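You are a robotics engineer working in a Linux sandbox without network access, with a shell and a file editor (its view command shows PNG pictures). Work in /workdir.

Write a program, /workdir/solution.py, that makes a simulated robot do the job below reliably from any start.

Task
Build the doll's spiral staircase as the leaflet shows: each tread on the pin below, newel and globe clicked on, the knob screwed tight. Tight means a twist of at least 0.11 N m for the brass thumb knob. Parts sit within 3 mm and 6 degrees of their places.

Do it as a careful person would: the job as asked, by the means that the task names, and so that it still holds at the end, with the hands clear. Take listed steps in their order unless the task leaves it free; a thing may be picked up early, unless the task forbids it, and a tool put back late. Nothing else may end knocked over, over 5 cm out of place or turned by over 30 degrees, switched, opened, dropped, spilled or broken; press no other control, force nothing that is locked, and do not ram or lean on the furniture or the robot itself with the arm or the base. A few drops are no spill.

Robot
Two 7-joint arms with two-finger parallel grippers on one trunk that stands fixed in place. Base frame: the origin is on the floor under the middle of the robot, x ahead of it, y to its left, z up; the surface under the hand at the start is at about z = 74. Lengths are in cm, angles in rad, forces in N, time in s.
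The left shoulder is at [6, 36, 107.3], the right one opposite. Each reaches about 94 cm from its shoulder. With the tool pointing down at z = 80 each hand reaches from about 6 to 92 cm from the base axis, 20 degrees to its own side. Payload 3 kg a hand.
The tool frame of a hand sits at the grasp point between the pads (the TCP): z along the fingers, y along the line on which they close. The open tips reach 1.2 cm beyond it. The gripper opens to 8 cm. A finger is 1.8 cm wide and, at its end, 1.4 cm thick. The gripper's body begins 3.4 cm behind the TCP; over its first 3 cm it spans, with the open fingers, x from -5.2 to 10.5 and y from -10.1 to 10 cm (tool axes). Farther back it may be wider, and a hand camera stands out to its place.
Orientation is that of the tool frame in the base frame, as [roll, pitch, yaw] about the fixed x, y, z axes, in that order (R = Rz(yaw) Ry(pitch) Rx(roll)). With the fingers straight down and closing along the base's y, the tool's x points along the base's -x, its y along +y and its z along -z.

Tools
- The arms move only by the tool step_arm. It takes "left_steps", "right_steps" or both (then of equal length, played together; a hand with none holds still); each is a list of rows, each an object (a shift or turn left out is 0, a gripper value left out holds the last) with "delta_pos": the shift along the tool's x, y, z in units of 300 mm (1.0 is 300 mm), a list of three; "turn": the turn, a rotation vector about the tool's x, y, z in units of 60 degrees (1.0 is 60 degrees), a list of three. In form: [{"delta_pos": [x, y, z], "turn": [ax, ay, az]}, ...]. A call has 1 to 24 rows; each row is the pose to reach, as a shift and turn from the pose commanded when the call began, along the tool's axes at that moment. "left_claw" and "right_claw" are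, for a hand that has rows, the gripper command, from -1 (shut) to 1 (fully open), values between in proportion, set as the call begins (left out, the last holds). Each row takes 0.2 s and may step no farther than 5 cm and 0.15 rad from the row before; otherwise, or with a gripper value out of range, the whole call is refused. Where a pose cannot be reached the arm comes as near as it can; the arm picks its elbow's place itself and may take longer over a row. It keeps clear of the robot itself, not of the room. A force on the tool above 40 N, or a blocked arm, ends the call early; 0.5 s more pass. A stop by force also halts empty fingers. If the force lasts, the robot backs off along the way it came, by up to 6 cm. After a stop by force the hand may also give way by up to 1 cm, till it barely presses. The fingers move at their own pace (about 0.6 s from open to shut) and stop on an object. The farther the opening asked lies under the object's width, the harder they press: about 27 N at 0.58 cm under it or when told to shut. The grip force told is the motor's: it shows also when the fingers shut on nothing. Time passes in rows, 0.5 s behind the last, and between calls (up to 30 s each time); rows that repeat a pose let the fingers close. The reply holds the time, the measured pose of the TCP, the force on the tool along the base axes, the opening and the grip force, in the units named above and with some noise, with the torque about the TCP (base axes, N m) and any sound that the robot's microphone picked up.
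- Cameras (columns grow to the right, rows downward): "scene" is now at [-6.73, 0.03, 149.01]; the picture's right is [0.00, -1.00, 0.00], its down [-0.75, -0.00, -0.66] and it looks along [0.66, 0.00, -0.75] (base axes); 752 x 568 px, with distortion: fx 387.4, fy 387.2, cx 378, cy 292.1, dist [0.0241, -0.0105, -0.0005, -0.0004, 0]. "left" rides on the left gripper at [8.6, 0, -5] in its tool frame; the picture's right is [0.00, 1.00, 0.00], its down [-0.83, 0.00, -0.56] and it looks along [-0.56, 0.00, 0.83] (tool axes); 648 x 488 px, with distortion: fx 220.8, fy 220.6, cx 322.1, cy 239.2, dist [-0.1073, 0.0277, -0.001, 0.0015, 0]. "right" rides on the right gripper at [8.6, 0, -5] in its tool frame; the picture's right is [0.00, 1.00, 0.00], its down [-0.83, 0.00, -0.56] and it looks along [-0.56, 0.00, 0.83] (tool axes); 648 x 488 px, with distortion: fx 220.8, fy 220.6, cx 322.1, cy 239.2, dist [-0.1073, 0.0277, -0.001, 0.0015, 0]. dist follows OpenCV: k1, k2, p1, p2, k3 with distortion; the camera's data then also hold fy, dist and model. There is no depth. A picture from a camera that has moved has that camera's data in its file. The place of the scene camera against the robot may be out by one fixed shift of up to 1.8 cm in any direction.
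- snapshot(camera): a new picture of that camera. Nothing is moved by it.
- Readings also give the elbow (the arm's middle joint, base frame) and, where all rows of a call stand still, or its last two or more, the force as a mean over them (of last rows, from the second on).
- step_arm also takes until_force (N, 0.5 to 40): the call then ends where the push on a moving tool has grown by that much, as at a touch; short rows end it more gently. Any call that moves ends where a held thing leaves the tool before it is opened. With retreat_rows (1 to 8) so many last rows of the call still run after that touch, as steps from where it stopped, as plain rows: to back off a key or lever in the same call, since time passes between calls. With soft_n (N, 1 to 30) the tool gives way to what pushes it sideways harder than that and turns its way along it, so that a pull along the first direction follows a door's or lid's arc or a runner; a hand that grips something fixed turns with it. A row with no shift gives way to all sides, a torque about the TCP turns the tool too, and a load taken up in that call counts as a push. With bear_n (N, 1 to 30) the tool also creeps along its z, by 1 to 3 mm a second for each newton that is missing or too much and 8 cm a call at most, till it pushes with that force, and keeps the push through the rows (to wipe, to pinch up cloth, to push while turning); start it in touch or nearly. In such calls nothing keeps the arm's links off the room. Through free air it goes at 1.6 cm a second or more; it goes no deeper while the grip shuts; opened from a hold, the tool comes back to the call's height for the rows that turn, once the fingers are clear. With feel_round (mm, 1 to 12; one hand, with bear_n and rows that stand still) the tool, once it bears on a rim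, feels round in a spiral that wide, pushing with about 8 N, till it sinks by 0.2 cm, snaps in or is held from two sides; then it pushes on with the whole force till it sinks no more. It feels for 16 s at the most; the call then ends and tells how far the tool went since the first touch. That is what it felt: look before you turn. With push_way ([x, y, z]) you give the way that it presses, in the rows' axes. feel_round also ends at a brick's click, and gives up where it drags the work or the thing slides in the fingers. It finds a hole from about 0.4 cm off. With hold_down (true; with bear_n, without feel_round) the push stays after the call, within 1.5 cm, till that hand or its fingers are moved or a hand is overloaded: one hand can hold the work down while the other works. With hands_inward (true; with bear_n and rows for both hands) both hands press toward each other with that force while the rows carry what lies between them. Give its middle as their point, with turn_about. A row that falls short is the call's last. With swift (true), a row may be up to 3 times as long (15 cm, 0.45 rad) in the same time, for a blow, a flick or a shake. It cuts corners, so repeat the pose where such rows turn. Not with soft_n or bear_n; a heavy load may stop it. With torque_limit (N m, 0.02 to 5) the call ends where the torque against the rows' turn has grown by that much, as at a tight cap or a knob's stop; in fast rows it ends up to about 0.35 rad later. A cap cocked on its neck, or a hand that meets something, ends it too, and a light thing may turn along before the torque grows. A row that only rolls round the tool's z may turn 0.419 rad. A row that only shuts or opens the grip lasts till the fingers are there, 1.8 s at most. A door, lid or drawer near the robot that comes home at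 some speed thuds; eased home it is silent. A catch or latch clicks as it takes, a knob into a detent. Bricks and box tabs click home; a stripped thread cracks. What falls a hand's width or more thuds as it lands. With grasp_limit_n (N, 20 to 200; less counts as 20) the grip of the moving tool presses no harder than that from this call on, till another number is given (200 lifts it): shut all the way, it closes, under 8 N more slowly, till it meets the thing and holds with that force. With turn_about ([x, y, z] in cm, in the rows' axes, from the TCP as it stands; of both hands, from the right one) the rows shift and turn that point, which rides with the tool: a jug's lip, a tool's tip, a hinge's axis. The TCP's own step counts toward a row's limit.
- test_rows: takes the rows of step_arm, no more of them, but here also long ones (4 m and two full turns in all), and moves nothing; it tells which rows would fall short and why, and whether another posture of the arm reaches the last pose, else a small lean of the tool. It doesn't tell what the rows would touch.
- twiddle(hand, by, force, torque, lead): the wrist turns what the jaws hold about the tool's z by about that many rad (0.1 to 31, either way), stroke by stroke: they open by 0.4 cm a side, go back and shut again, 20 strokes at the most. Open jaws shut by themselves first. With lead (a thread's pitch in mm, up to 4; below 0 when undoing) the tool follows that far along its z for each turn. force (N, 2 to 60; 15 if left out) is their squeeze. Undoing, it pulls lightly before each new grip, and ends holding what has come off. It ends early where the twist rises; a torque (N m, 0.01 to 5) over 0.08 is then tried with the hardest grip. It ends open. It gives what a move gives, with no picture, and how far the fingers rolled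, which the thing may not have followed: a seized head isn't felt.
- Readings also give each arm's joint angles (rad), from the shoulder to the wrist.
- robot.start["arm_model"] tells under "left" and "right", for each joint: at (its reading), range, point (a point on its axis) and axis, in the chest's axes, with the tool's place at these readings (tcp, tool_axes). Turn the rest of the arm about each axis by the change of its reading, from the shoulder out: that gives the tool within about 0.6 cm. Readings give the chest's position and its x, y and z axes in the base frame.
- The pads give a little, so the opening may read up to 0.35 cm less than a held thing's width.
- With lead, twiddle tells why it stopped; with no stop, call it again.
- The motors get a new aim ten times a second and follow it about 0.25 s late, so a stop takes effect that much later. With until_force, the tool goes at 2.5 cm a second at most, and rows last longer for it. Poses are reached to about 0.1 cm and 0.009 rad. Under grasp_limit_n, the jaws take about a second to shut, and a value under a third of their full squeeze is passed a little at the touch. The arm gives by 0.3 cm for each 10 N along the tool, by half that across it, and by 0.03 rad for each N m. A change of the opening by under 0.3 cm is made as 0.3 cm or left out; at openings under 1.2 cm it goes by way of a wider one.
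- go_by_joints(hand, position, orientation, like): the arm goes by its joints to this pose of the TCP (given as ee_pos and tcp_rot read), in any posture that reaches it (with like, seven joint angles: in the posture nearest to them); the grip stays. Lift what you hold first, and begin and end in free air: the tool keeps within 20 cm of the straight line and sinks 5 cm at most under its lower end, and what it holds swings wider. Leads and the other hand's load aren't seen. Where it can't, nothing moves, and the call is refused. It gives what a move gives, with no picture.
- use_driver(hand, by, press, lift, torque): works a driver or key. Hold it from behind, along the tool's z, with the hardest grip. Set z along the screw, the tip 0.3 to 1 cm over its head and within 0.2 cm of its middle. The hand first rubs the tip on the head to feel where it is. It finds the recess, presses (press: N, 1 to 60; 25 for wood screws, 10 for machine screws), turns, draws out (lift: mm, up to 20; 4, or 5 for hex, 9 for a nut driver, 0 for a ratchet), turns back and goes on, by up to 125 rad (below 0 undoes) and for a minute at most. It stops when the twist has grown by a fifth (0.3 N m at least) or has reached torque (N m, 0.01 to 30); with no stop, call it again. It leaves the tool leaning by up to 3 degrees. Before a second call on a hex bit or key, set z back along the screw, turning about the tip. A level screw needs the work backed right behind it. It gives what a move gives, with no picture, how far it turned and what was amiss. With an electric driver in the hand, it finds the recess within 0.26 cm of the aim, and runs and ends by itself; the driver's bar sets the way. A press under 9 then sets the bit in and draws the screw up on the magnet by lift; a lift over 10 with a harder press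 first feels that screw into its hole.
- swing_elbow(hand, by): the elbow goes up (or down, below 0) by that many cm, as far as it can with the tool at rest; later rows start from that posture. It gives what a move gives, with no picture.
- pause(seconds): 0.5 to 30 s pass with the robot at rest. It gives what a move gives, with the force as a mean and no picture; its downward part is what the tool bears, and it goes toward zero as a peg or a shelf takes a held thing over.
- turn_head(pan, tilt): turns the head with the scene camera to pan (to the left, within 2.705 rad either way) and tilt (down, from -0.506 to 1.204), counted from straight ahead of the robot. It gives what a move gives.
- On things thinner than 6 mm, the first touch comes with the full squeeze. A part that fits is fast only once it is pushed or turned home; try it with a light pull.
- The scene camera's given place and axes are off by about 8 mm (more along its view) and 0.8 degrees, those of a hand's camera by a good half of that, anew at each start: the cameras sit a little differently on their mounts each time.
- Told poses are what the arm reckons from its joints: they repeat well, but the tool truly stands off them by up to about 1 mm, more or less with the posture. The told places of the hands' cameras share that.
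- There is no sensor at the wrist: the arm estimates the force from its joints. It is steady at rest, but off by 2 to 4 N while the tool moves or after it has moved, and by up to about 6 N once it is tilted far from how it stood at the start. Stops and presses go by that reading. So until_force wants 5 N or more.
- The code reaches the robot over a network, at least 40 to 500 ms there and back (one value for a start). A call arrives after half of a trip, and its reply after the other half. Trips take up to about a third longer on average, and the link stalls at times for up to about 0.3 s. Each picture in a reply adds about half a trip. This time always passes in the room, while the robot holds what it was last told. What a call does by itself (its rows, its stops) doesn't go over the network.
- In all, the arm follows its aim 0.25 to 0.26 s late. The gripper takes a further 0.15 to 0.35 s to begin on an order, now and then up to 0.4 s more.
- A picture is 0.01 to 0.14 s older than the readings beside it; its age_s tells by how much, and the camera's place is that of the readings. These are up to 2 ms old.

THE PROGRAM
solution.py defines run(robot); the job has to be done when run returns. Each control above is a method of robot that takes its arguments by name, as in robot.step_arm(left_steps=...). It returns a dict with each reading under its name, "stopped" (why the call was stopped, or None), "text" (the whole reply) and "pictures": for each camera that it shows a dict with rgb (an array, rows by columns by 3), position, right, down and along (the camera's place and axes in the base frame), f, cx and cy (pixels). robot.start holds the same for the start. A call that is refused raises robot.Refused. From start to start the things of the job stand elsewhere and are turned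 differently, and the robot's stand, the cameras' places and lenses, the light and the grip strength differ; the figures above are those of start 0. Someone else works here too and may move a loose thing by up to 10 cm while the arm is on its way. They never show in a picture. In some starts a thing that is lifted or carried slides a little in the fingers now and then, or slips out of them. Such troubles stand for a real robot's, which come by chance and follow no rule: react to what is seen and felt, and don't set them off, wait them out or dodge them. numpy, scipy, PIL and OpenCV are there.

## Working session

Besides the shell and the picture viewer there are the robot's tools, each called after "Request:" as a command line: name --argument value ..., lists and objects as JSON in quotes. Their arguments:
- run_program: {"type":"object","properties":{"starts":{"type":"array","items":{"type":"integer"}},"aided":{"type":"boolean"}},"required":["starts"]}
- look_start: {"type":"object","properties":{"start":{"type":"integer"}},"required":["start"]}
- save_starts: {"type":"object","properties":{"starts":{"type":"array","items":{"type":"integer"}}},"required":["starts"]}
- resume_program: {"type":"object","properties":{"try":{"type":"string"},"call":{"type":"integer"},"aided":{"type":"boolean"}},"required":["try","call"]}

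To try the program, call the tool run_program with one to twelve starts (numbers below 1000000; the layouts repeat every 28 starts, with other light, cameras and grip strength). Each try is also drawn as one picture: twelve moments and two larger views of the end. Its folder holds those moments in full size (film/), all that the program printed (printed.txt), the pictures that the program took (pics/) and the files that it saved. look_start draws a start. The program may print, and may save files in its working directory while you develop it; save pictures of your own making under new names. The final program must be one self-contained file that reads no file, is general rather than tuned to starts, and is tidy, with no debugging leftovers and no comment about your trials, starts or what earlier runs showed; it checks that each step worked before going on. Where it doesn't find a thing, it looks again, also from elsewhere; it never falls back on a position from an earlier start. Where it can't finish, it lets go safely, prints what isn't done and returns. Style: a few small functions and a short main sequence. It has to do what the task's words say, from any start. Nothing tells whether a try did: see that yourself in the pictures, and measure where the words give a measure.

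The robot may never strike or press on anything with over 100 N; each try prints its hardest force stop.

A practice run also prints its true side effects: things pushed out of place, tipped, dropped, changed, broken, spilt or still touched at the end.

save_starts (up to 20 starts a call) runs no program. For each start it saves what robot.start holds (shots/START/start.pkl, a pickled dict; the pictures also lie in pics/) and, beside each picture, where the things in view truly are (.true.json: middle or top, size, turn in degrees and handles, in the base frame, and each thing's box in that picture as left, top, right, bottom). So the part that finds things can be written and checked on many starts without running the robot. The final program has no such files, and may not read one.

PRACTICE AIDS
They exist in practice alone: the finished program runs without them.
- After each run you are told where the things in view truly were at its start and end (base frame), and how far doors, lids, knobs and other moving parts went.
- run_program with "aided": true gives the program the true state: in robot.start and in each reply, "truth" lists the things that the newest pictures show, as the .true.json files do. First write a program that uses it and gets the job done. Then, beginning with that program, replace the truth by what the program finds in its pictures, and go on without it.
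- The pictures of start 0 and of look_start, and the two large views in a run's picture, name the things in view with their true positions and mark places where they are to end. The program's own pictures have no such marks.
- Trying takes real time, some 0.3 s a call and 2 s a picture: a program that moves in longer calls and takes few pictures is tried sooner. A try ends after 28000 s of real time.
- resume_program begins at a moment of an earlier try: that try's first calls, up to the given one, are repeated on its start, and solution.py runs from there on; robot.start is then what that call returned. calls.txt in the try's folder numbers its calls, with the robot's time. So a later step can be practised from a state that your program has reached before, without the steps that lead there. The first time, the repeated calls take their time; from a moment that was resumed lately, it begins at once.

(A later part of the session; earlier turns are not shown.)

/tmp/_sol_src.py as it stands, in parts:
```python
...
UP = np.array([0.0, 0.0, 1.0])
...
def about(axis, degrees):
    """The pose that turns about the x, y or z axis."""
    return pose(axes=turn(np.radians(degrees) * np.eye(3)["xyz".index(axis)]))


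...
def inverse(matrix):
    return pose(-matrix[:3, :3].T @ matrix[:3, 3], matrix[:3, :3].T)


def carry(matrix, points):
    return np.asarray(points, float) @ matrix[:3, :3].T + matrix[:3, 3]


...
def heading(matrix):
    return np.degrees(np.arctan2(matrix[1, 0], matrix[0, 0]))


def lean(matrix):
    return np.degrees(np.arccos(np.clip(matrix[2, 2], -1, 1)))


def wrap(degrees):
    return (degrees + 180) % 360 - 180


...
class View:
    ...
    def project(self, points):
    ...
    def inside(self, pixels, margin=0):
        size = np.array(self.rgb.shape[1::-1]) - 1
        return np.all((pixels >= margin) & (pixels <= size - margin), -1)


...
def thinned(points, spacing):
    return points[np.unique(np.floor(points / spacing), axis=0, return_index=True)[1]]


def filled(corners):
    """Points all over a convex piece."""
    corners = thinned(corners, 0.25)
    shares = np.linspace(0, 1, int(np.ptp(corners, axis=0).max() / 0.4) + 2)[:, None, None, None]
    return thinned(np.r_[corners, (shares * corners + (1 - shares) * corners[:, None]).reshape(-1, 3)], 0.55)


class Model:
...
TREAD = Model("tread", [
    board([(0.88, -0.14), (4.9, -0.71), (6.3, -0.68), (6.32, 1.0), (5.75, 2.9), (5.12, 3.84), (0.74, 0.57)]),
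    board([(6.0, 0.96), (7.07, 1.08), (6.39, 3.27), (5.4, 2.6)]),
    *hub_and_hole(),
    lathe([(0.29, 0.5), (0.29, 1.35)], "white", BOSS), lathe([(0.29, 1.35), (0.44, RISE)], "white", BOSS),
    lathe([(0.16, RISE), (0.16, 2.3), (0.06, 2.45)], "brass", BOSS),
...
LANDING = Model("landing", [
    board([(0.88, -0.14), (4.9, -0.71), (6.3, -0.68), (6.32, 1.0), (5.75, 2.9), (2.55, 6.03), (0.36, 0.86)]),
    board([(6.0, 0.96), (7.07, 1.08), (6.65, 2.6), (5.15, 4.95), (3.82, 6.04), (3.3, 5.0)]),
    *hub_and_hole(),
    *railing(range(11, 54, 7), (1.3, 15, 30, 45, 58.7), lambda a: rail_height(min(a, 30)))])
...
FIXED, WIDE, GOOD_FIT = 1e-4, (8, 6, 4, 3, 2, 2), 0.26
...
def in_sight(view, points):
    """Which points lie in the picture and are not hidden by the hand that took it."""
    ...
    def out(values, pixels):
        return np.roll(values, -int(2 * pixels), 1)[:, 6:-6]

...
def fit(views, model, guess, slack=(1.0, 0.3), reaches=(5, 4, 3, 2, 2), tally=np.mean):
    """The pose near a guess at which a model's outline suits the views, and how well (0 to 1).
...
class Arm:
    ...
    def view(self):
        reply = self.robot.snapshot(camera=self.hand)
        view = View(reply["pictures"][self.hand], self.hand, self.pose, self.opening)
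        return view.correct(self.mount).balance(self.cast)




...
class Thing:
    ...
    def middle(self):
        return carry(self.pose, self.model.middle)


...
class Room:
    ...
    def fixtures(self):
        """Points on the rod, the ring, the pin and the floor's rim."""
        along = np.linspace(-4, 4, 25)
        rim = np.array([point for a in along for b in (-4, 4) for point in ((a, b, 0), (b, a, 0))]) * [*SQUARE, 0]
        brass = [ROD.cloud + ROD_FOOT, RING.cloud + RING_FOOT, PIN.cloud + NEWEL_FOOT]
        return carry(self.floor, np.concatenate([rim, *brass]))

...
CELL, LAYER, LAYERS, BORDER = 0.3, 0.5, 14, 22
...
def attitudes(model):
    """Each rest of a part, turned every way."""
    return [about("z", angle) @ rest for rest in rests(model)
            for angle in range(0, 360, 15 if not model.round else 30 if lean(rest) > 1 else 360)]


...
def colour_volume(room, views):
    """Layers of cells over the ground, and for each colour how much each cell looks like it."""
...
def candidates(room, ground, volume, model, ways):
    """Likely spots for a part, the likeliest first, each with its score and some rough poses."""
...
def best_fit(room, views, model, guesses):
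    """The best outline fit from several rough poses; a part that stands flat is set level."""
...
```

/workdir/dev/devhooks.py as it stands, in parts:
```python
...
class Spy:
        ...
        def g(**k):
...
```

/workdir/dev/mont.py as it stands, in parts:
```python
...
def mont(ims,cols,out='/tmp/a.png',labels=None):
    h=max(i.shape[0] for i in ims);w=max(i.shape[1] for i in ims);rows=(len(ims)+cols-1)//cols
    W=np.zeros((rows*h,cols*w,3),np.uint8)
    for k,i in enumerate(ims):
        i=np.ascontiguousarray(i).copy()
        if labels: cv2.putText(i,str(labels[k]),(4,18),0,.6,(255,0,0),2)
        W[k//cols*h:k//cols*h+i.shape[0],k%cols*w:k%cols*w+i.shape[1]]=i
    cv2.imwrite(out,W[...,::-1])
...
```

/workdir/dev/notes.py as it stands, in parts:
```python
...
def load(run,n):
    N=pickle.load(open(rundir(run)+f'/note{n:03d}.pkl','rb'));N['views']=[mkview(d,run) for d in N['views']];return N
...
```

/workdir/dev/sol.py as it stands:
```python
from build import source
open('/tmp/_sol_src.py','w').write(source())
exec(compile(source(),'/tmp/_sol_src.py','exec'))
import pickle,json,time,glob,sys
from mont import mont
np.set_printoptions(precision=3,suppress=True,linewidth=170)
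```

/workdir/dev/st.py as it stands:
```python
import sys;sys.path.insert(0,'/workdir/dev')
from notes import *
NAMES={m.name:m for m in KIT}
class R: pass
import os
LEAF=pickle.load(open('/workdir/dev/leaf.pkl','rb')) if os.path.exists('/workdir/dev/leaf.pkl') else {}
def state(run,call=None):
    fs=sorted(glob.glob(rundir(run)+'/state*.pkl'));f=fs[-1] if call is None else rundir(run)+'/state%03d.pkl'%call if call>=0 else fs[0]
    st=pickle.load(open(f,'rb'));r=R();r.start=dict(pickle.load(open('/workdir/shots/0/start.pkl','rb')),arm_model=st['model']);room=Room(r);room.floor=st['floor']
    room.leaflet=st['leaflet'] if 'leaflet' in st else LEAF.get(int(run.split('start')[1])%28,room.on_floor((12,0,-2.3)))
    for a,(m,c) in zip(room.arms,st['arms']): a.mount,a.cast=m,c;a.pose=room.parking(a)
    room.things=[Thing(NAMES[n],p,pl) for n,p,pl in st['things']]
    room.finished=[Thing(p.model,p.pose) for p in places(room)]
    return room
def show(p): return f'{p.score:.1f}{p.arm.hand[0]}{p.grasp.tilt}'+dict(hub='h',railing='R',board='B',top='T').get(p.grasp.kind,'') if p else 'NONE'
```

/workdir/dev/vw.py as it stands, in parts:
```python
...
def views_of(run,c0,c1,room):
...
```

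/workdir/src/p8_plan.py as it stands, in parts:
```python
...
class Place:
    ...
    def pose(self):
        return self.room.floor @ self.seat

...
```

```bash
cd /workdir; for s in 114 86 88 97 101 105 42 59; do echo == $s; grep -E "^(DROP|TRUE|STATE|   TROUBLE)|STOCK|STOPOVER" runs/036_start$s/printed.txt | sed -E 's/(STOCK c[0-9]+ lacks \[[^]]*\]).*/\1/' | cut -c1-130 | tr '\n' ';' ; echo; done
```

```text
== 114
STOCK c48 lacks [];STATE call 49 time 105.7;STATE call 75 time 162.6;PLAN c75 globe z6.3 STOPOVER globe left top 0 score 0.57 from [43.7 10.8 74.7] lean 71 (278s);   TROUBLE c141 the globe does not sit right yet;STOCK c187 lacks [];STATE call 223 time 514.4;DROP c237 tread [61.3  5.  81.1] [-0.06  0.99 -0.14];STOCK c325 lacks ['landing'];TRUE r tread[66.3, 4.8, 78.2]L98;STATE call 326 time 767.2;STATE call 355 time 835.9;
== 86
STOCK c48 lacks [];STATE call 49 time 105.2;STATE call 76 time 161.8;PLAN c76 globe z6.3 STOPOVER globe left top 0 score 0.62 from [43.8 10.9 74.7] lean 72 (321s);   TROUBLE c143 the globe does not sit right yet;STOCK c189 lacks [];STATE call 229 time 519.5;DROP c239 tread [57.5 -2.3 83.1] [-0.73  0.68 -0.  ];STOCK c288 lacks [];TRUE r tread[58.8, -5.9, 77.5]L101;STATE call 289 time 657.0;PLAN c289 tread z0.0 STOPOVER tread right rail 30 score 2.10 from [ 61.3 -18.1  75. ] lean 0 (142s);   TROUBLE c294 the tread is not where it should be;STOCK c340 lacks [];PLAN c340 tread z0.0 STOPOVER landing left board 30 score 0.92 from [54.3 -3.6 76.6] lean 102 (89s);   TROUBLE c350 the fingers missed the landing;STOCK c398 lacks [];PLAN c398 tread z0.0 STOPOVER landing left board 30 score 0.92 from [54.4 -3.6 76.5] lean 101 (53s);   TROUBLE c407 the fingers missed the landing;
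== 88
STOCK c48 lacks [];STATE call 49 time 107.9;DROP c61 tread [59.8  1.3 83.9] [-0.73  0.68 -0.  ];STOCK c110 lacks [];TRUE r tread[58.9, -3.9, 77.3]L103;STATE call 111 time 255.0;STATE call 140 time 350.2;DROP c148 tread [56.9 10.8 78. ] [-0.95 -0.31  0.  ];STOCK c198 lacks [];TRUE r tread[58.9, -3.9, 77.3]L103;STATE call 199 time 490.7;PLAN c199 tread z1.6 STOPOVER tread right railing 90 score 0.30 from [57.6  0.8 76.3] lean 104 (64s);PLAN c219 tread z1.6 STOPOVER tread right rail 65 score 1.82 from [ 61.  -34.3  76.2] lean 98 (3s);STATE call 275 time 673.5;DROP c286 tread [ 46.9 -44.   78. ] [-0.01  0.42 -0.91];STOCK c336 lacks [];TRUE ;STATE call 337 time 813.2;STATE call 369 time 880.5;
== 97
STOCK c44 lacks [];STATE call 45 time 93.8;DROP c59 tread [80.5 -0.5 81.4] [ 0.45 -0.88 -0.13];STOCK c135 lacks ['landing'];TRUE r tread[77.3, 3.7, 76.5]L111;STATE call 136 time 303.8;STATE call 171 time 383.5;DROP c182 tread [ 53.7 -37.9  77.9] [-0.95 -0.31  0.  ];STOCK c260 lacks ['tread'];TRUE r tread[77.3, 3.7, 76.5]L111;STATE call 261 time 597.0;STATE call 293 time 663.2;DROP c304 tread [ 64.2 -41.1  78. ] [ 0.18  0.85 -0.49];STOCK c381 lacks ['tread'];TRUE r tread[77.3, 3.7, 76.5]L111;STATE call 382 time 864.1;STATE call 411 time 924.2;
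== 101
STOCK c44 lacks [];STATE call 45 time 93.2;DROP c54 tread [ 59.7 -23.5  78. ] [ 0.41  0.48 -0.78];STOCK c100 lacks [];TRUE  collar[52.3, -6.9, 74.8]L90;STATE call 101 time 213.2;PLAN c101 tread z0.0 STOPOVER knob right waist 42 score 0.13 from [84.6  4.8 75. ] lean 0 (9s);   TROUBLE c127 the tread is not where it should be;STOCK c170 lacks [];STATE call 198 time 419.1;DROP c208 landing [ 90.6 -37.8  77.1] [-0.73  0.68  0.  ];STOCK c254 lacks [];TRUE  collar[52.3, -6.9, 74.8]L90;STATE call 255 time 543.5;STATE call 284 time 607.6;DROP c297 tread [ 66.7 -11.6  80.9] [ 0.45 -0.88 -0.13];STOCK c342 lacks [];TRUE r tread[63.3, -15.9, 76.3]L96  collar[52.3, -6.9, 74.8]L90;STATE call 343 time 729.5;PLAN c343 tread z3.2 STOPOVER tread right railing 70 score 1.20 from [ 66.5 -12.   77.5] lean 96 (8s);STATE call 389 time 826.8;
== 105
STOCK c44 lacks [];STATE call 45 time 94.9;DROP c54 tread [54.8 10.3 77.8] [-0.01  0.42 -0.91];STOCK c100 lacks [];TRUE mb knob[52.6, -5.2, 75.5]L34;STATE call 101 time 223.2;PLAN c101 tread z0.0 STOPOVER tread left rail 30 score 2.33 from [78.4 14.3 75. ] lean 0 (24s);STATE call 165 time 362.6;DROP c176 landing [ 80.6 -39.7  78. ] [-0.13 -0.99  0.  ];STOCK c222 lacks [];TRUE mb knob[52.6, -5.2, 75.5]L34;STATE call 223 time 490.6;   TROUBLE c226 the tread is not where it should be;STOCK c268 lacks [];STATE call 296 time 645.0;DROP c304 tread [ 72.6 -37.   78. ] [-0.73  0.68 -0.  ];STOCK c350 lacks [];TRUE mb knob[52.6, -5.2, 75.5]L34;STATE call 351 time 766.1;STATE call 378 time 822.4;
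== 42
STOCK c44 lacks [];STATE call 45 time 91.8;DROP c54 tread [63.3 36.6 77.8] [-0.06  0.99 -0.14];STOCK c98 lacks [];TRUE mb knob[52.7, 11.8, 75.6]L40;STATE call 99 time 213.9;STATE call 141 time 299.7;DROP c151 tread [ 61.4 -13.5  78. ] [ 0.41  0.48 -0.78];STOCK c196 lacks [];TRUE mb knob[52.8, 11.8, 75.6]L39;STATE call 197 time 429.5;STATE call 232 time 497.5;DROP c245 tread [ 61.7 -13.3  77.9] [-0.73  0.68 -0.  ];STOCK c290 lacks [];TRUE mb knob[52.8, 11.8, 75.6]L39;STATE call 291 time 628.4;STATE call 323 time 693.5;DROP c337 tread [ 65.7 -35.7  79.6] [ 0.45 -0.88 -0.13];STOCK c414 lacks [];TRUE r tread[62.6, -31.8, 75.6]L97 mb knob[52.8, 11.8, 75.6]L39;STATE call 415 time 922.2;PLAN c415 tread z4.8 STOPOVER landing right railing 90 score 1.01 from [ 65.6 -35.9  76.1] lean 100 (2s);   TROUBLE c436 the landing is not where it should be;STOCK c479 lacks [];STATE call 508 time 1119.6;
== 59
STOCK c42 lacks [];STATE call 43 time 94.5;DROP c53 tread [58.9 -5.1 84. ] [-0.73  0.68 -0.  ];STOCK c96 lacks [];TRUE ;STATE call 97 time 216.7;STATE call 125 time 278.8;DROP c133 landing [ 68.7 -29.3  78. ] [ 0.84 -0.53 -0.13];STOCK c208 lacks ['landing'];TRUE ;STATE call 209 time 480.9;STATE call 237 time 539.6;DROP c248 tread [53.7  9.1 81.1] [ 0.45 -0.88 -0.13];STOCK c324 lacks ['landing', 'tread'];TRUE r tread[55.8, 13.7, 76.8]L102;STATE call 325 time 754.0;STATE call 354 time 818.1;
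```

```bash
cd /workdir; cat > /tmp/e7.py <<'EOF'
import sys;sys.path.insert(0,'/workdir/dev')
from vw import *
def ev(w): return np.sum(w-0.25)
for run,prev,c0,c1 in (('036_start114',326,239,325),('036_start86',289,241,288),('036_start42',415,339,414),('036_start59',209,135,208),('036_start101',343,299,342),('036_start88',111,63,110)):
    room=state(run,prev);V=views_of(run,c0,c1,room)
    print(run,len(V))
    for t in room.things:
        if t.model.round or t.placed: continue
        mid=t.middle[None];vs=sorted([v for v in V if in_sight(v,mid)[0]],key=lambda v:np.linalg.norm(v.eye-mid))[:7]
        r={}
        for m in (TREAD,LANDING):
            f=[fit(vs,m,t.pose@about('z',a),(0.8,0.3),WIDE[2:]) for a in ((0,) if m is t.model else (0,30,14) if m is TREAD else (0,-30,-14))]
            at,q=max(f,key=lambda x:x[1]);r[m.name]=(round(q,2),round(fit(vs,m,at,(.05,.01),(2,),ev)[1]),round(wrap(heading(inverse(t.pose)@at))))
        if t.model is LANDING or lean(t.pose)>20 or r['landing'][0]>0.72*r['tread'][0]: print('  ',t.model.name,t.middle.round(1),round(lean(t.pose)),{k:tuple(map(float,v)) for k,v in r.items()})
EOF
time OMP_NUM_THREADS=1 python /tmp/e7.py
```

```text
036_start114 36
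   tread [ 75.4 -28.8  78.7] 0 {'tread': (0.35, 189.0, 0.0), 'landing': (0.43, 504.0, -1.0)}
036_start86 20
   tread [ 74.1 -29.7  78.7] 0 {'tread': (0.27, 41.0, 0.0), 'landing': (0.38, 319.0, -28.0)}
   landing [58.7 -6.1 78.7] 101 {'tread': (0.49, 435.0, 0.0), 'landing': (0.27, 48.0, 1.0)}
036_start42 32
   tread [ 83.6 -41.1  78.7] 0 {'tread': (0.33, 160.0, 0.0), 'landing': (0.38, 408.0, 0.0)}
   landing [ 62.8 -31.2  75.7] 100 {'tread': (0.6, 719.0, 16.0), 'landing': (0.26, 28.0, 0.0)}
036_start59 31
   tread [ 66.6 -27.8  78.8] 17 {'tread': (0.28, 58.0, 0.0), 'landing': (0.4, 373.0, -28.0)}
036_start101 18
   landing [ 89.9 -41.3  78.1] 11 {'tread': (0.33, 115.0, 0.0), 'landing': (0.37, 241.0, 0.0)}
   tread [ 63.4 -15.9  76.5] 96 {'tread': (0.57, 637.0, 0.0), 'landing': (0.37, 294.0, 1.0)}
036_start88 20
   landing [ 78.9 -37.7  78.7] 0 {'tread': (0.36, 166.0, 0.0), 'landing': (0.44, 368.0, 0.0)}
   tread [58.9 -3.9 77.5] 104 {'tread': (0.44, 368.0, 0.0), 'landing': (0.29, 75.0, -30.0)}
real	0m46.625s
user	0m44.624s
sys	0m0.452s
```

```bash
cd /workdir; cat > /tmp/e8.py <<'EOF'
import sys;sys.path.insert(0,'/workdir/dev')
from vw import *
ims=[]
for run,prev,c0,c1,mid in (('036_start97',261,184,260,(77.3,3.7,76.5)),('036_start59',325,250,324,(55.8,13.7,76.8)),('036_start114',326,239,325,(66.3,4.8,78.2))):
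    room=state(run,prev);V=views_of(run,c0,c1,room);mid=np.array([mid])
    vs=sorted([v for v in V if in_sight(v,mid)[0]],key=lambda v:np.linalg.norm(v.eye-mid))[:6]
    print(run,room.floor[:3,3],[np.linalg.norm(v.eye-mid).round() for v in vs])
    for v in vs:
        p=v.project(mid)[0];ims.append(cv2.resize(cv2.getRectSubPix(np.uint8(v.rgb),(130,130),tuple(map(float,p))),(320,320),interpolation=cv2.INTER_CUBIC))
mont(ims,6)
EOF
time OMP_NUM_THREADS=1 python /tmp/e8.py
```

```text
036_start97 [75.392 -2.98  76.393] [np.float64(26.0), np.float64(29.0), np.float64(31.0), np.float64(31.0), np.float64(35.0), np.float64(36.0)]
036_start59 [55.454  6.994 76.393] [np.float64(25.0), np.float64(27.0), np.float64(29.0), np.float64(29.0), np.float64(30.0), np.float64(34.0)]
036_start114 [65.444  1.971 76.371] [np.float64(27.0), np.float64(27.0), np.float64(28.0), np.float64(30.0), np.float64(31.0), np.float64(34.0)]
real	0m3.972s
user	0m3.468s
sys	0m0.290s
```

View /tmp/a.png

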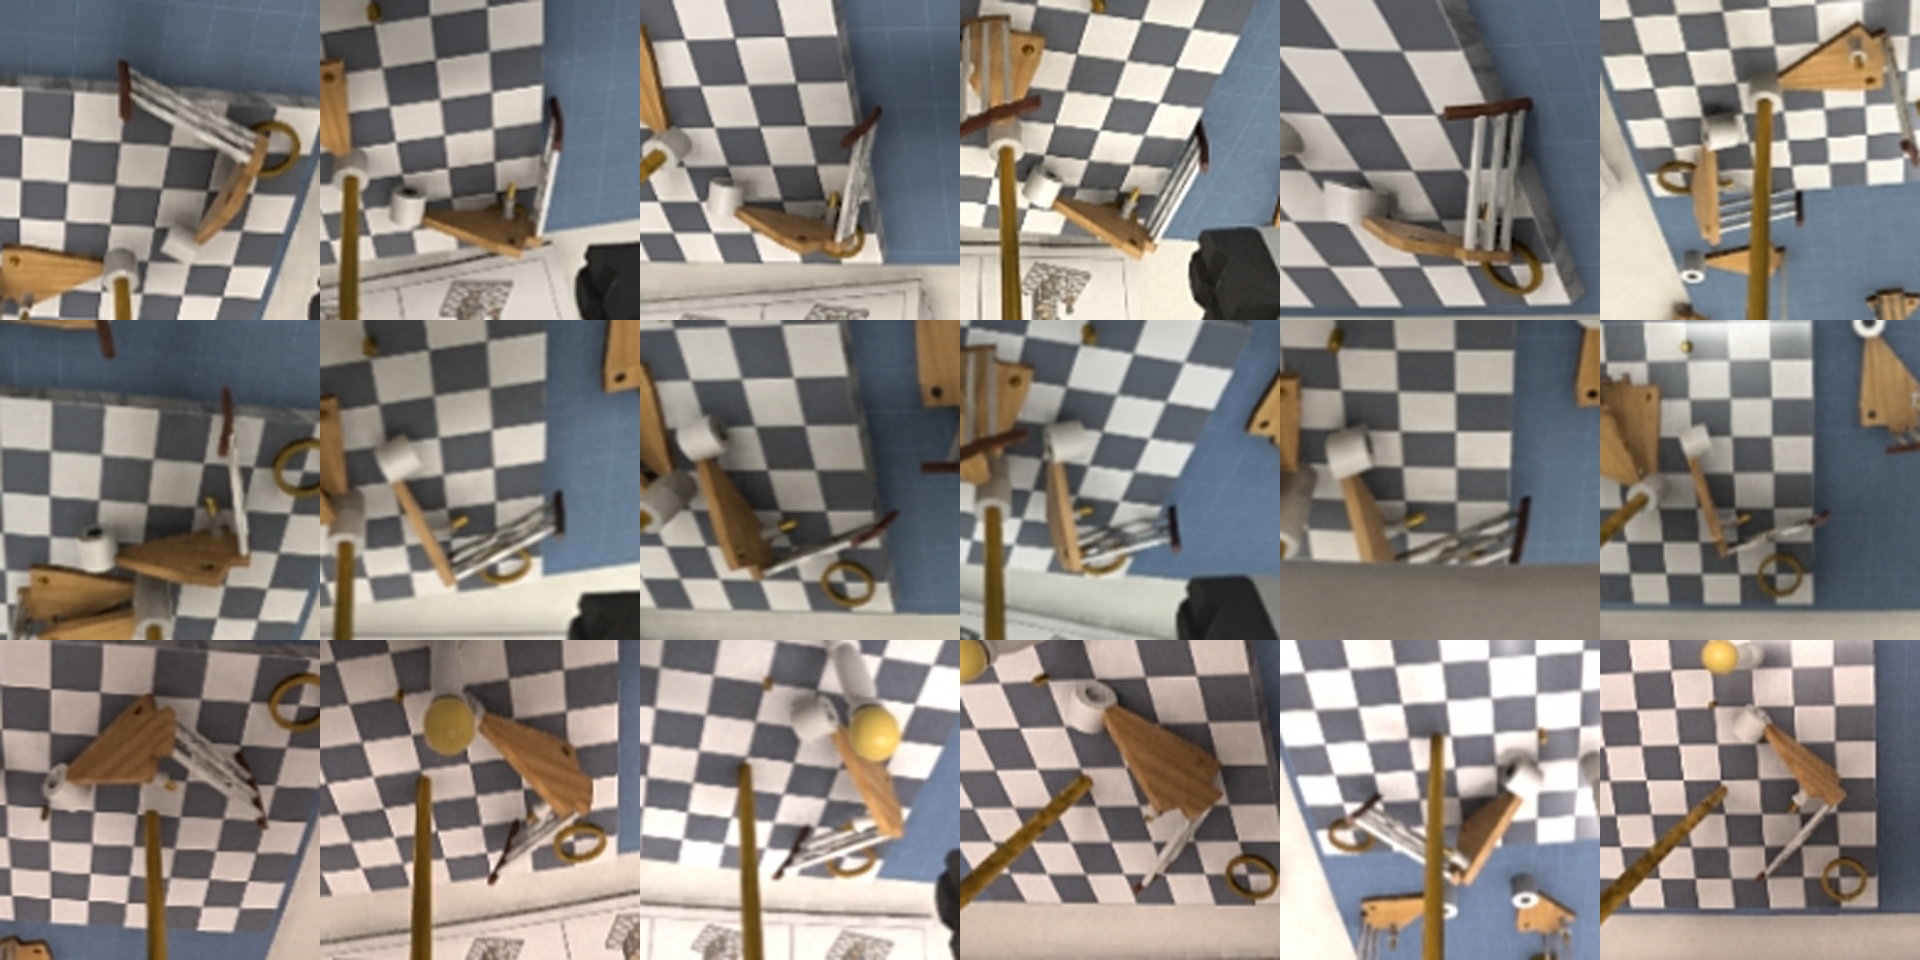

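```bash
cd /workdir; cat > /tmp/e9.py <<'EOF'
import sys;sys.path.insert(0,'/workdir/dev')
from vw import *
ims=[];L=[]
for run,prev,c0,c1,mid in (('036_start97',261,184,260,(77.3,3.7,76.5)),('036_start59',325,250,324,(55.8,13.7,76.8)),('036_start114',326,239,325,(66.3,4.8,78.2)))[int(sys.argv[1])::2]:
    room=state(run,prev);V=views_of(run,c0,c1,room);mid=np.array([mid])
    cells,colours=colour_volume(room,V)
    known = np.concatenate([room.fixtures()] + [thing.cloud for thing in room.things])
    free = cKDTree(known).query(cells, distance_upper_bound=1.2)[0] > 1.2
    volume = {colour: np.pad(values * free, [(0, 0)] + [(BORDER, BORDER)] * 2, "edge") for colour, values in colours.items()}
    ways=attitudes(TREAD)
    for score,guesses in itertools.islice(candidates(room,cells[0]-LAYER/2*UP,volume,TREAD,ways),5):
        t0=time.time();at,q=best_fit(room,V,TREAD,guesses)
        print(run,round(score,2),len(guesses),carry(guesses[0],TREAD.middle).round(1),'->',carry(at,TREAD.middle).round(1),round(lean(at)),round(q,2),round(time.time()-t0,1))
        if np.linalg.norm((carry(guesses[0],TREAD.middle)-mid[0])[:2])<6:
            print([(carry(g,TREAD.middle).round(1).tolist(),g[2,:3].round(1).tolist(),round(heading(g))) for g in guesses])
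EOF
(OMP_NUM_THREADS=1 python /tmp/e9.py 0 >/tmp/o0 &  OMP_NUM_THREADS=1 python /tmp/e9.py 1 > /tmp/o1; wait); cat /tmp/o0 /tmp/o1 | cut -c1-1200
```

```text
036_start97 0.3 21 [ 56.9 -44.4  75.7] -> [ 56.7 -44.4  75.4] 96 0.08 1.9
036_start97 0.29 22 [56.9 29.1 76.8] -> [56.5 29.8 74.8] 120 0.07 2.1
036_start97 0.28 24 [52.1 32.7 78.7] -> [51.8 33.5 75.1] 100 0.08 2.4
036_start97 0.27 26 [ 69.2 -44.4  75.7] -> [ 69.6 -41.8  75.4] 138 0.07 2.3
036_start97 0.27 23 [85.7 30.3 79. ] -> [83.3 30.6 76.2] 114 0.1 2.1
036_start114 0.35 15 [64.   5.3 80.1] -> [66.2  4.8 78.2] 99 0.48 1.5
[([64.0, 5.3, 80.1], [0.0, 0.0, 1.0], 60), ([65.8, 5.6, 80.1], [0.0, 0.0, 1.0], 120), ([64.3, 5.6, 80.1], [0.0, 0.0, 1.0], 45), ([67.3, 5.9, 80.1], [-1.0, -0.3, 0.0], -132), ([67.3, 5.9, 77.1], [0.5, -0.9, -0.1], -134), ([67.0, 5.6, 77.1], [0.5, -0.9, -0.1], -149), ([67.3, 6.2, 77.1], [0.5, -0.9, -0.1], -119), ([65.8, 4.1, 78.2], [-0.1, 1.0, -0.1], 49), ([65.2, 3.8, 78.2], [-0.1, 1.0, -0.1], 34), ([64.3, 4.1, 78.2], [-0.1, 1.0, -0.1], 19), ([67.0, 5.3, 78.2], [-0.1, 1.0, -0.1], 64), ([64.6, 4.4, 77.9], [0.2, 0.9, -0.5], 27), ([65.5, 4.4, 77.9], [0.2, 0.9, -0.5], 42), ([65.8, 5.3, 77.9], [0.2, 0.9, -0.5], 57), ([64.3, 5.9, 77.2], [0.4, 0.5, -0.8], 31)]
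036_start114 0.29 30 [48.1 38.3 78.7] -> [51.4 38.2 75.7] 117 0.08 2.8
036_start114 0.28 27 [52.  43.7 75.7] -> [52.2 43.8 74.6] 109 0.06 2.6
036_start114 0.26 27 [ 41.9 -19.   75.7] -> [ 43.  -20.1  75.4] 145 0.07 2.4
036_start114 0.26 26 [75.4 40.4 78.7] -> [77.2 37.8 73.2] 112 0.13 2.1
036_start59 0.33 24 [34.  14.8 76.8] -> [33.2 14.8 75.4] 144 0.07 2.4
036_start59 0.3 12 [ 34.3 -42.8  77.9] -> [ 33.1 -42.4  76.4] 163 0.06 1.2
036_start59 0.29 10 [51.7  3.4 80.1] -> [50.4  2.9 78.4] 115 0.13 1.1
036_start59 0.27 28 [58.2 47.2 77.8] -> [57.1 44.7 75.3] 138 0.07 2.4
036_start59 0.27 22 [55.5 43.3 78.7] -> [59.6 43.3 76.2] 90 0.1 1.9
```

```bash
cd /workdir; cat > /tmp/e9.py <<'EOF'
import sys;sys.path.insert(0,'/workdir/dev')
from vw import *
import data
G=colour_volume.__globals__
_un=unhidden
def unexplained(view):
    mask=_un(view).copy()
    for thing in ROOM[0].things:
        for corners,_ in thing.model.pieces:
            px=view.project(carry(thing.pose,corners))
            if view.inside(px).any():
                hull=cv2.convexHull(np.int32(px));cv2.fillConvexPoly(mask,hull,0);cv2.polylines(mask,[hull],True,0,3)
    return mask
ROOM=[None]
for run,prev,c0,c1,mid in (('036_start97',261,184,260,(77.3,3.7,76.5)),('036_start59',325,250,324,(55.8,13.7,76.8)),('036_start114',326,239,325,(66.3,4.8,78.2))):
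    room=state(run,prev);V=views_of(run,c0,c1,room);mid=np.array([mid]);ROOM[0]=room
    if sys.argv[1]=='1': G['unhidden']=unexplained
    t0=time.time();cells,colours=colour_volume(room,V);print('vol',time.time()-t0)
    known = np.concatenate([room.fixtures()] + [thing.cloud for thing in room.things])
    free = cKDTree(known).query(cells, distance_upper_bound=1.2)[0] > 1.2
    volume = {colour: np.pad(values * free, [(0, 0)] + [(BORDER, BORDER)] * 2, "edge") for colour, values in colours.items()}
    ways=attitudes(TREAD);out=[]
    for score,guesses in itertools.islice(candidates(room,cells[0]-LAYER/2*UP,volume,TREAD,ways),25):
        m=carry(guesses[0],TREAD.middle);o=f'{score:.2f}{(m-room.floor[:3,3])[:2].round().astype(int).tolist()}'
        if np.linalg.norm((m-mid[0])[:2])<6:
            at,q=best_fit(room,V,TREAD,guesses);o+=f'**{carry(at,TREAD.middle).round(1)}L{lean(at):.0f} q{q:.2f}**'
        out.append(o)
    print(run,' '.join(out),round(time.time()-t0))
EOF
(OMP_NUM_THREADS=1 python /tmp/e9.py 0 >/tmp/o0 &  OMP_NUM_THREADS=1 python /tmp/e9.py 1 > /tmp/o1; wait); cat /tmp/o0 /tmp/o1 | cut -c1-1200
```

```text
vol 4.603740215301514
036_start97 0.30[-18, -41] 0.29[-19, 32] 0.28[-23, 36] 0.27[-6, -41] 0.27[10, 33] 0.26[-18, -36] 0.26[-23, -38] 0.25[-3, -1] 0.25[-18, 38] 0.25[11, 36] 0.23[-4, -36] 0.23[12, 31] 0.22[-10, -3] 0.22[6, 4]**[83.6 -0.4 77. ]L117 q0.17** 0.22[6, -34] 0.21[-10, 4] 0.21[-7, 4] 0.21[8, 7] 0.21[-11, -38] 0.20[-20, -30] 0.20[-8, -6] 0.20[-24, 28] 0.19[-24, -29] 0.19[-1, 1] 0.18[8, 37] 8
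vol 4.111438035964966
036_start59 0.33[-22, 8] 0.30[-21, -50] 0.29[-4, -4] 0.27[3, 40] 0.27[0, 36] 0.25[-20, 14] 0.24[-1, -2] 0.23[-11, 0] 0.22[-23, 35] 0.22[-26, 14] 0.22[0, -4] 0.22[12, -35] 0.22[-7, 4] 0.21[9, -14] 0.21[-8, 37] 0.21[-23, 29] 0.21[4, 3]**[58.1  8.4 77.6]L112 q0.19** 0.21[10, -34] 0.21[-2, 33] 0.21[-4, 7]**[52.3 19.4 77. ]L101 q0.10** 0.20[-10, 3] 0.20[7, 35] 0.20[-25, 36] 0.20[-4, -6] 0.19[-26, -47] 9
vol 5.042585372924805
036_start114 0.35[-1, 3]**[66.2  4.8 78.2]L99 q0.48** 0.29[-17, 36] 0.28[-13, 42] 0.26[-24, -21] 0.26[10, 38] 0.25[-1, 7]**[61.1  9.7 78. ]L81 q0.18** 0.25[-9, 36] 0.25[-6, 40] 0.24[-19, -18] 0.24[-19, -26] 0.24[-21, -12] 0.24[14, -35] 0.23[11, -30] 0.22[-3, 4]**[63.8  6.5 80.1]L0 q0.13** 0.21[-19, -7] 0.21[-3, 36] 0.21[1, 6]**[66.8  5.8 78.2]L107 q0.19** 0.21[17, -18] 0.20[5, 38] 0.20[12, 34] 0.20[5, -32] 0.20[-13, 41] 0.19[-20, 38] 0.19[-13, -11] 0.19[-10, -35] 13
vol 5.034351587295532
036_start97 0.22[6, 4]**[83.6 -0.4 77. ]L117 q0.17** 0.22[-4, 0] 0.22[-7, 4] 0.21[-10, -3] 0.21[8, 7] 0.21[-20, 33] 0.21[-4, -2] 0.20[-23, 36] 0.20[-21, 30] 0.19[-26, -20] 0.19[-24, -32] 0.19[12, 39] 0.19[-24, -29] 0.19[-26, 30] 0.19[8, 35] 0.19[-19, -29] 0.18[14, 29] 0.18[-25, 42] 0.18[-26, -23] 0.18[16, -24] 0.18[8, 28] 0.18[-19, 41] 0.18[4, 11]**[78.8  6.9 77.4]L137 q0.14** 0.18[-19, -21] 0.18[-25, -34] 10
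vol 4.5356667041778564
036_start59 0.30[-21, -50] 0.23[-23, 9] 0.22[-3, -1] 0.22[3, 0] 0.22[-26, 14] 0.22[-7, 4] 0.21[9, -14] 0.21[11, -31] 0.21[1, 6]**[55.7 13.6 77. ]L102 q0.40** 0.21[-11, 0] 0.20[-7, -8] 0.20[0, -1] 0.20[12, -34] 0.20[-25, 36] 0.19[-26, -47] 0.19[-25, 19] 0.19[-24, 9] 0.19[7, -34] 0.19[-21, -53] 0.19[9, -11] 0.18[5, 2] 0.18[-23, 4] 0.18[-23, 29] 0.18[-20, 14] 0.18[-25, 33] 7
vol 5.361212730407715
036_start114 0.37[-1, 3]**[66.2  4.8 78.2]L99 q0.48** 0.26[-2, 7]**[61.1  9.7 78.1]L80 q0.18** 0.26[8, -27] 0.24[5, -34] 0.23[1, 6]**[66.2  4.8 78.2]L99 q0.50** 0.23[-3, 4]**[63.8  6.5 80.1]L0 q0.13** 0.21[17, -18] 0.20[-17, 36] 0.20[10, -31] 0.20[-9, 36] 0.19[-20, 38] 0.19[-12, 42] 0.19[5, 36] 0.19[9, -34] 0.19[-10, 45] 0.19[-24, -16] 0.18[-7, 42] 0.18[-23, -22] 0.18[9, 32] 0.18[-25, -20] 0.18[-10, 8] 0.18[-12, 5] 0.17[-19, 42] 0.17[7, 39] 0.17[-21, -16] 13
```

```bash
cd /workdir; cat > /tmp/e10.py <<'EOF'
import sys;sys.path.insert(0,'/workdir/dev')
from vw import *
from scipy.ndimage import maximum_filter
G=colour_volume.__globals__
_un=unhidden
def unexplained(view):
    mask=_un(view).copy()
    for thing in ROOM[0].things:
        for corners,_ in thing.model.pieces:
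            px=view.project(carry(thing.pose,corners))
            if view.inside(px).any():
                hull=cv2.convexHull(np.int32(px));cv2.fillConvexPoly(mask,hull,0);cv2.polylines(mask,[hull],True,0,3)
    return mask
ROOM=[None];G['unhidden']=unexplained
CASES=(('036_start97',261,184,260,(77.3,3.7,76.5)),('036_start59',325,250,324,(55.8,13.7,76.8)),('036_start114',326,239,325,(66.3,4.8,78.2)),('036_start86',289,241,288,(58.8,-5.9,77.5)),('036_start42',415,339,414,(62.6,-31.8,75.6)),('036_start101',343,299,342,(63.3,-15.9,76.3)),('036_start88',111,63,110,(58.9,-3.9,77.3)))
ims=[];D=[]
for run,prev,c0,c1,mid in CASES:
    room=state(run,prev);V=views_of(run,c0,c1,room);mid=np.array([mid]);ROOM[0]=room
    room.things=[t for t in room.things if np.linalg.norm(t.middle-mid)>2]
    for t in room.things:
        if t.model is TREAD and run[-2:] in ('14','86','42') and not t.placed and t.middle[0]>73 and t.middle[1]<-26 and (run[-2:]!='42' or t.middle[0]>80): 
            t.model=LANDING;t.pose=best_fit(room,V,LANDING,[t.pose,t.pose@about('z',-30)])[0]
    cells,colours=colour_volume(room,V);D.append(colours)
    im=np.stack([colours['leaf'].max(0)*0,colours['wood'].max(0),colours['mahogany'].max(0)],-1)[::-1,::-1,::-1]
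    ims.append(cv2.resize(np.uint8(255*np.clip(im,0,1)),None,fx=1.8,fy=1.8))
pickle.dump(D,open('/tmp/vols.pkl','wb'))
mont(ims,3)
EOF
OMP_NUM_THREADS=1 python /tmp/e10.py
```

```text
(no output)
```

View /tmp/a.png

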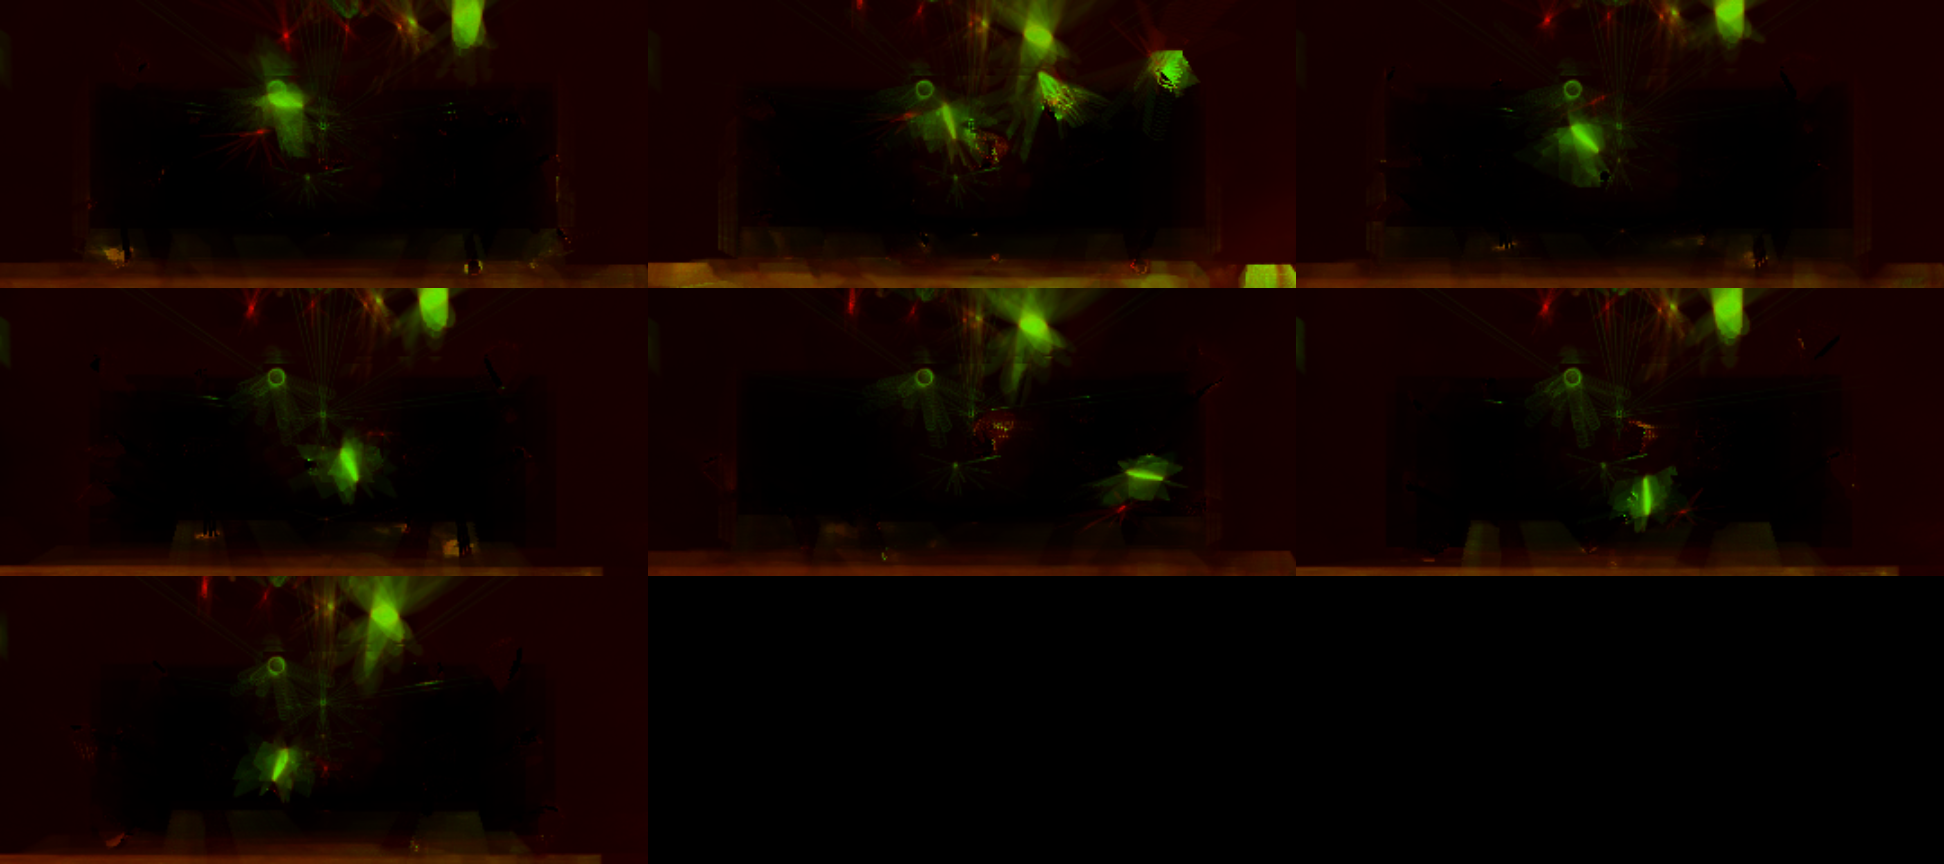

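```bash
cd /workdir; cat > /tmp/e11.py <<'EOF'
import sys;sys.path.insert(0,'/workdir/dev')
from vw import *
from scipy.ndimage import maximum_filter
G=colour_volume.__globals__
CASES=(('036_start97',261,184,260,(77.3,3.7,76.5)),('036_start59',325,250,324,(55.8,13.7,76.8)),('036_start114',326,239,325,(66.3,4.8,78.2)),('036_start86',289,241,288,(58.8,-5.9,77.5)),('036_start42',415,339,414,(62.6,-31.8,75.6)),('036_start101',343,299,342,(63.3,-15.9,76.3)),('036_start88',111,63,110,(58.9,-3.9,77.3)))
D=pickle.load(open('/tmp/vols.pkl','rb'));mode=sys.argv[1]
del TREAD.bulk['white']
if mode=='2':
    TREAD.bulk['mahogany']=thinned(np.concatenate([filled(c) for c,col in TREAD.pieces if col=='mahogany']),0.3)
print({k:len(v) for k,v in TREAD.bulk.items()})
for (run,prev,c0,c1,mid),colours in zip(CASES,D):
    room=state(run,prev);V=views_of(run,c0,c1,room);mid=np.array([mid])
    room.things=[t for t in room.things if np.linalg.norm(t.middle-mid)>2]
    cells,_=colour_volume(room,V[:1]);t0=time.time()
    if mode=='2': colours['mahogany']=maximum_filter(colours['mahogany'],3)
    known = np.concatenate([room.fixtures()] + [thing.cloud for thing in room.things])
    free = cKDTree(known).query(cells, distance_upper_bound=1.2)[0] > 1.2
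    volume = {colour: np.pad(values * free, [(0, 0)] + [(BORDER, BORDER)] * 2, "edge") for colour, values in colours.items()}
    ways=attitudes(TREAD);out=[]
    for score,guesses in itertools.islice(candidates(room,cells[0]-LAYER/2*UP,volume,TREAD,ways),8):
        m=carry(guesses[0],TREAD.middle);o=f'{score:.2f}{(m-room.floor[:3,3])[:2].round().astype(int).tolist()}'
        if np.linalg.norm((m-mid[0])[:2])<7:
            at,q=best_fit(room,V,TREAD,guesses);o+=f'**{carry(at,TREAD.middle).round(1)}L{lean(at):.0f} q{q:.2f}**'
        out.append(o)
    print(run,' '.join(out),round(time.time()-t0))
EOF
(OMP_NUM_THREADS=1 python /tmp/e11.py 1 >/tmp/o0 &  OMP_NUM_THREADS=1 python /tmp/e11.py 2 > /tmp/o1; wait); cat /tmp/o0 /tmp/o1 | cut -c1-400
```

```text
{'wood': 45}
036_start97 0.28[16, -28] 0.27[1, 7]**[78.7  6.1 77.3]L140 q0.14** 0.25[9, 6]**[84.1  0.4 77.1]L115 q0.14** 0.22[15, -24] 0.18[8, 4]**[83.7  0.3 76.8]L123 q0.15** 0.16[8, 10]**[79.7  8.2 76.8]L114 q0.15** 0.14[1, 7]**[77.3  3.6 76.6]L111 q0.47** 10
036_start59 0.43[-20, -49] 0.32[-24, -51] 0.30[0, 7]**[55.8 13.6 76.9]L102 q0.43** 0.26[13, -9] 0.26[3, 0]**[57.1  6.8 79. ]L88 q0.17** 0.25[7, -34] 0.24[-20, -53] 0.23[7, -12] 4
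036_start114 0.52[0, 5]**[66.2  4.8 78.2]L99 q0.48** 0.36[-3, 9] 0.32[16, -19] 0.27[1, 6]**[67.   6.9 77.9]L121 q0.16** 0.22[-2, 5]**[64.   6.7 80.1]L0 q0.15** 0.19[-1, 10] 0.12[17, -16] 6
036_start86 0.46[-7, -7]**[58.7 -5.8 77.6]L101 q0.49** 0.37[-8, -1] 0.33[16, -19] 0.30[-5, -6]**[62.1 -3.2 77.2]L101 q0.15** 0.26[-9, -6]**[57.3 -6.2 78. ]L100 q0.16** 0.22[-6, 0] 0.14[18, -15] 0.14[-10, -2] 7
036_start42 0.38[-13, -28]**[ 62.6 -31.8  75.7]L97 q0.60** 0.32[-6, -29]**[ 69.5 -33.4  75.8]L130 q0.10** 0.29[12, -8] 0.20[-13, -30]**[ 62.6 -31.8  75.7]L97 q0.59** 0.15[-6, -27] 0.14[-6, -31] 0.12[13, -13] 6
036_start101 0.47[-13, -1] 0.45[-13, -8]**[ 63.4 -15.9  76.5]L96 q0.57** 0.30[15, -19] 0.30[-15, -8]**[ 59.1 -15.2  78.9]L88 q0.11** 0.27[-14, -1] 0.17[-10, -2]**[ 66.7 -13.1  76. ]L95 q0.07** 0.15[-10, -8]**[ 64.1 -15.8  76.9]L93 q0.15** 0.12[15, -16] 8
036_start88 0.38[-10, 3]**[58.8 -3.9 77.5]L104 q0.44** 0.29[12, -11] 0.26[-8, 10] 0.22[-5, 8] 0.18[-9, 11] 0.16[12, -8] 0.14[-14, 8]**[57.2 -3.4 77.4]L105 q0.12** 0.13[-9, 3]**[61.9 -4.6 76.8]L104 q0.13** 7
{'wood': 45, 'mahogany': 17}
036_start97 0.20[16, -28] 0.20[3, 9]**[77.3  3.6 76.6]L111 q0.47** 0.19[9, 6]**[84.   0.4 77. ]L118 q0.14** 0.16[15, -24] 0.13[8, 4]**[83.7  0.3 76.8]L123 q0.15** 0.12[4, 10]**[79.9  7.1 76.5]L133 q0.19** 0.10[1, 7]**[77.3  3.6 76.6]L111 q0.47** 11
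036_start59 0.31[-20, -49] 0.25[0, 7]**[55.8 13.6 76.9]L102 q0.43** 0.24[-24, -51] 0.19[9, -13] 0.19[14, -7] 0.19[3, 0]**[57.2  6.5 78.2]L101 q0.16** 0.18[7, -34] 0.18[-20, -53] 4
036_start114 0.46[0, 5]**[66.2  4.8 78.2]L99 q0.48** 0.25[-3, 9] 0.23[16, -19] 0.21[1, 6]**[67.   6.9 77.9]L120 q0.16** 0.16[-1, 5]**[63.9  6.7 80.1]L0 q0.15** 0.13[-1, 10] 6
036_start86 0.35[-7, -7]**[58.7 -5.8 77.6]L101 q0.49** 0.27[-8, -1] 0.24[16, -19] 0.23[-5, -6]**[61.5 -3.7 76.6]L103 q0.14** 0.17[-10, -2]**[55.5  0.1 76.1]L99 q0.17** 0.16[-6, 0] 8
036_start42 0.38[-13, -28]**[ 62.6 -31.8  75.7]L97 q0.59** 0.23[-6, -29]**[ 69.5 -33.4  75.8]L130 q0.10** 0.22[12, -11] 0.17[-12, -26]**[ 63.2 -28.6  76.6]L97 q0.09** 0.14[-19, -26] 0.13[-16, -21] 0.10[-6, -31] 0.10[-6, -27] 6
036_start101 0.39[-13, -8]**[ 63.4 -15.9  76.5]L96 q0.57** 0.34[-13, -1] 0.25[-15, -8]**[ 60.8 -16.2  79.1]L90 q0.13** 0.22[15, -19] 0.19[-14, -1] 0.13[-10, -2]**[ 66.7 -13.1  76. ]L95 q0.07** 0.11[-4, -3] 0.11[0, -6] 7
036_start88 0.28[-10, 3]**[58.9 -3.9 77.5]L104 q0.44** 0.21[12, -11] 0.19[-8, 10] 0.16[-5, 8] 0.13[-9, 11] 3
```

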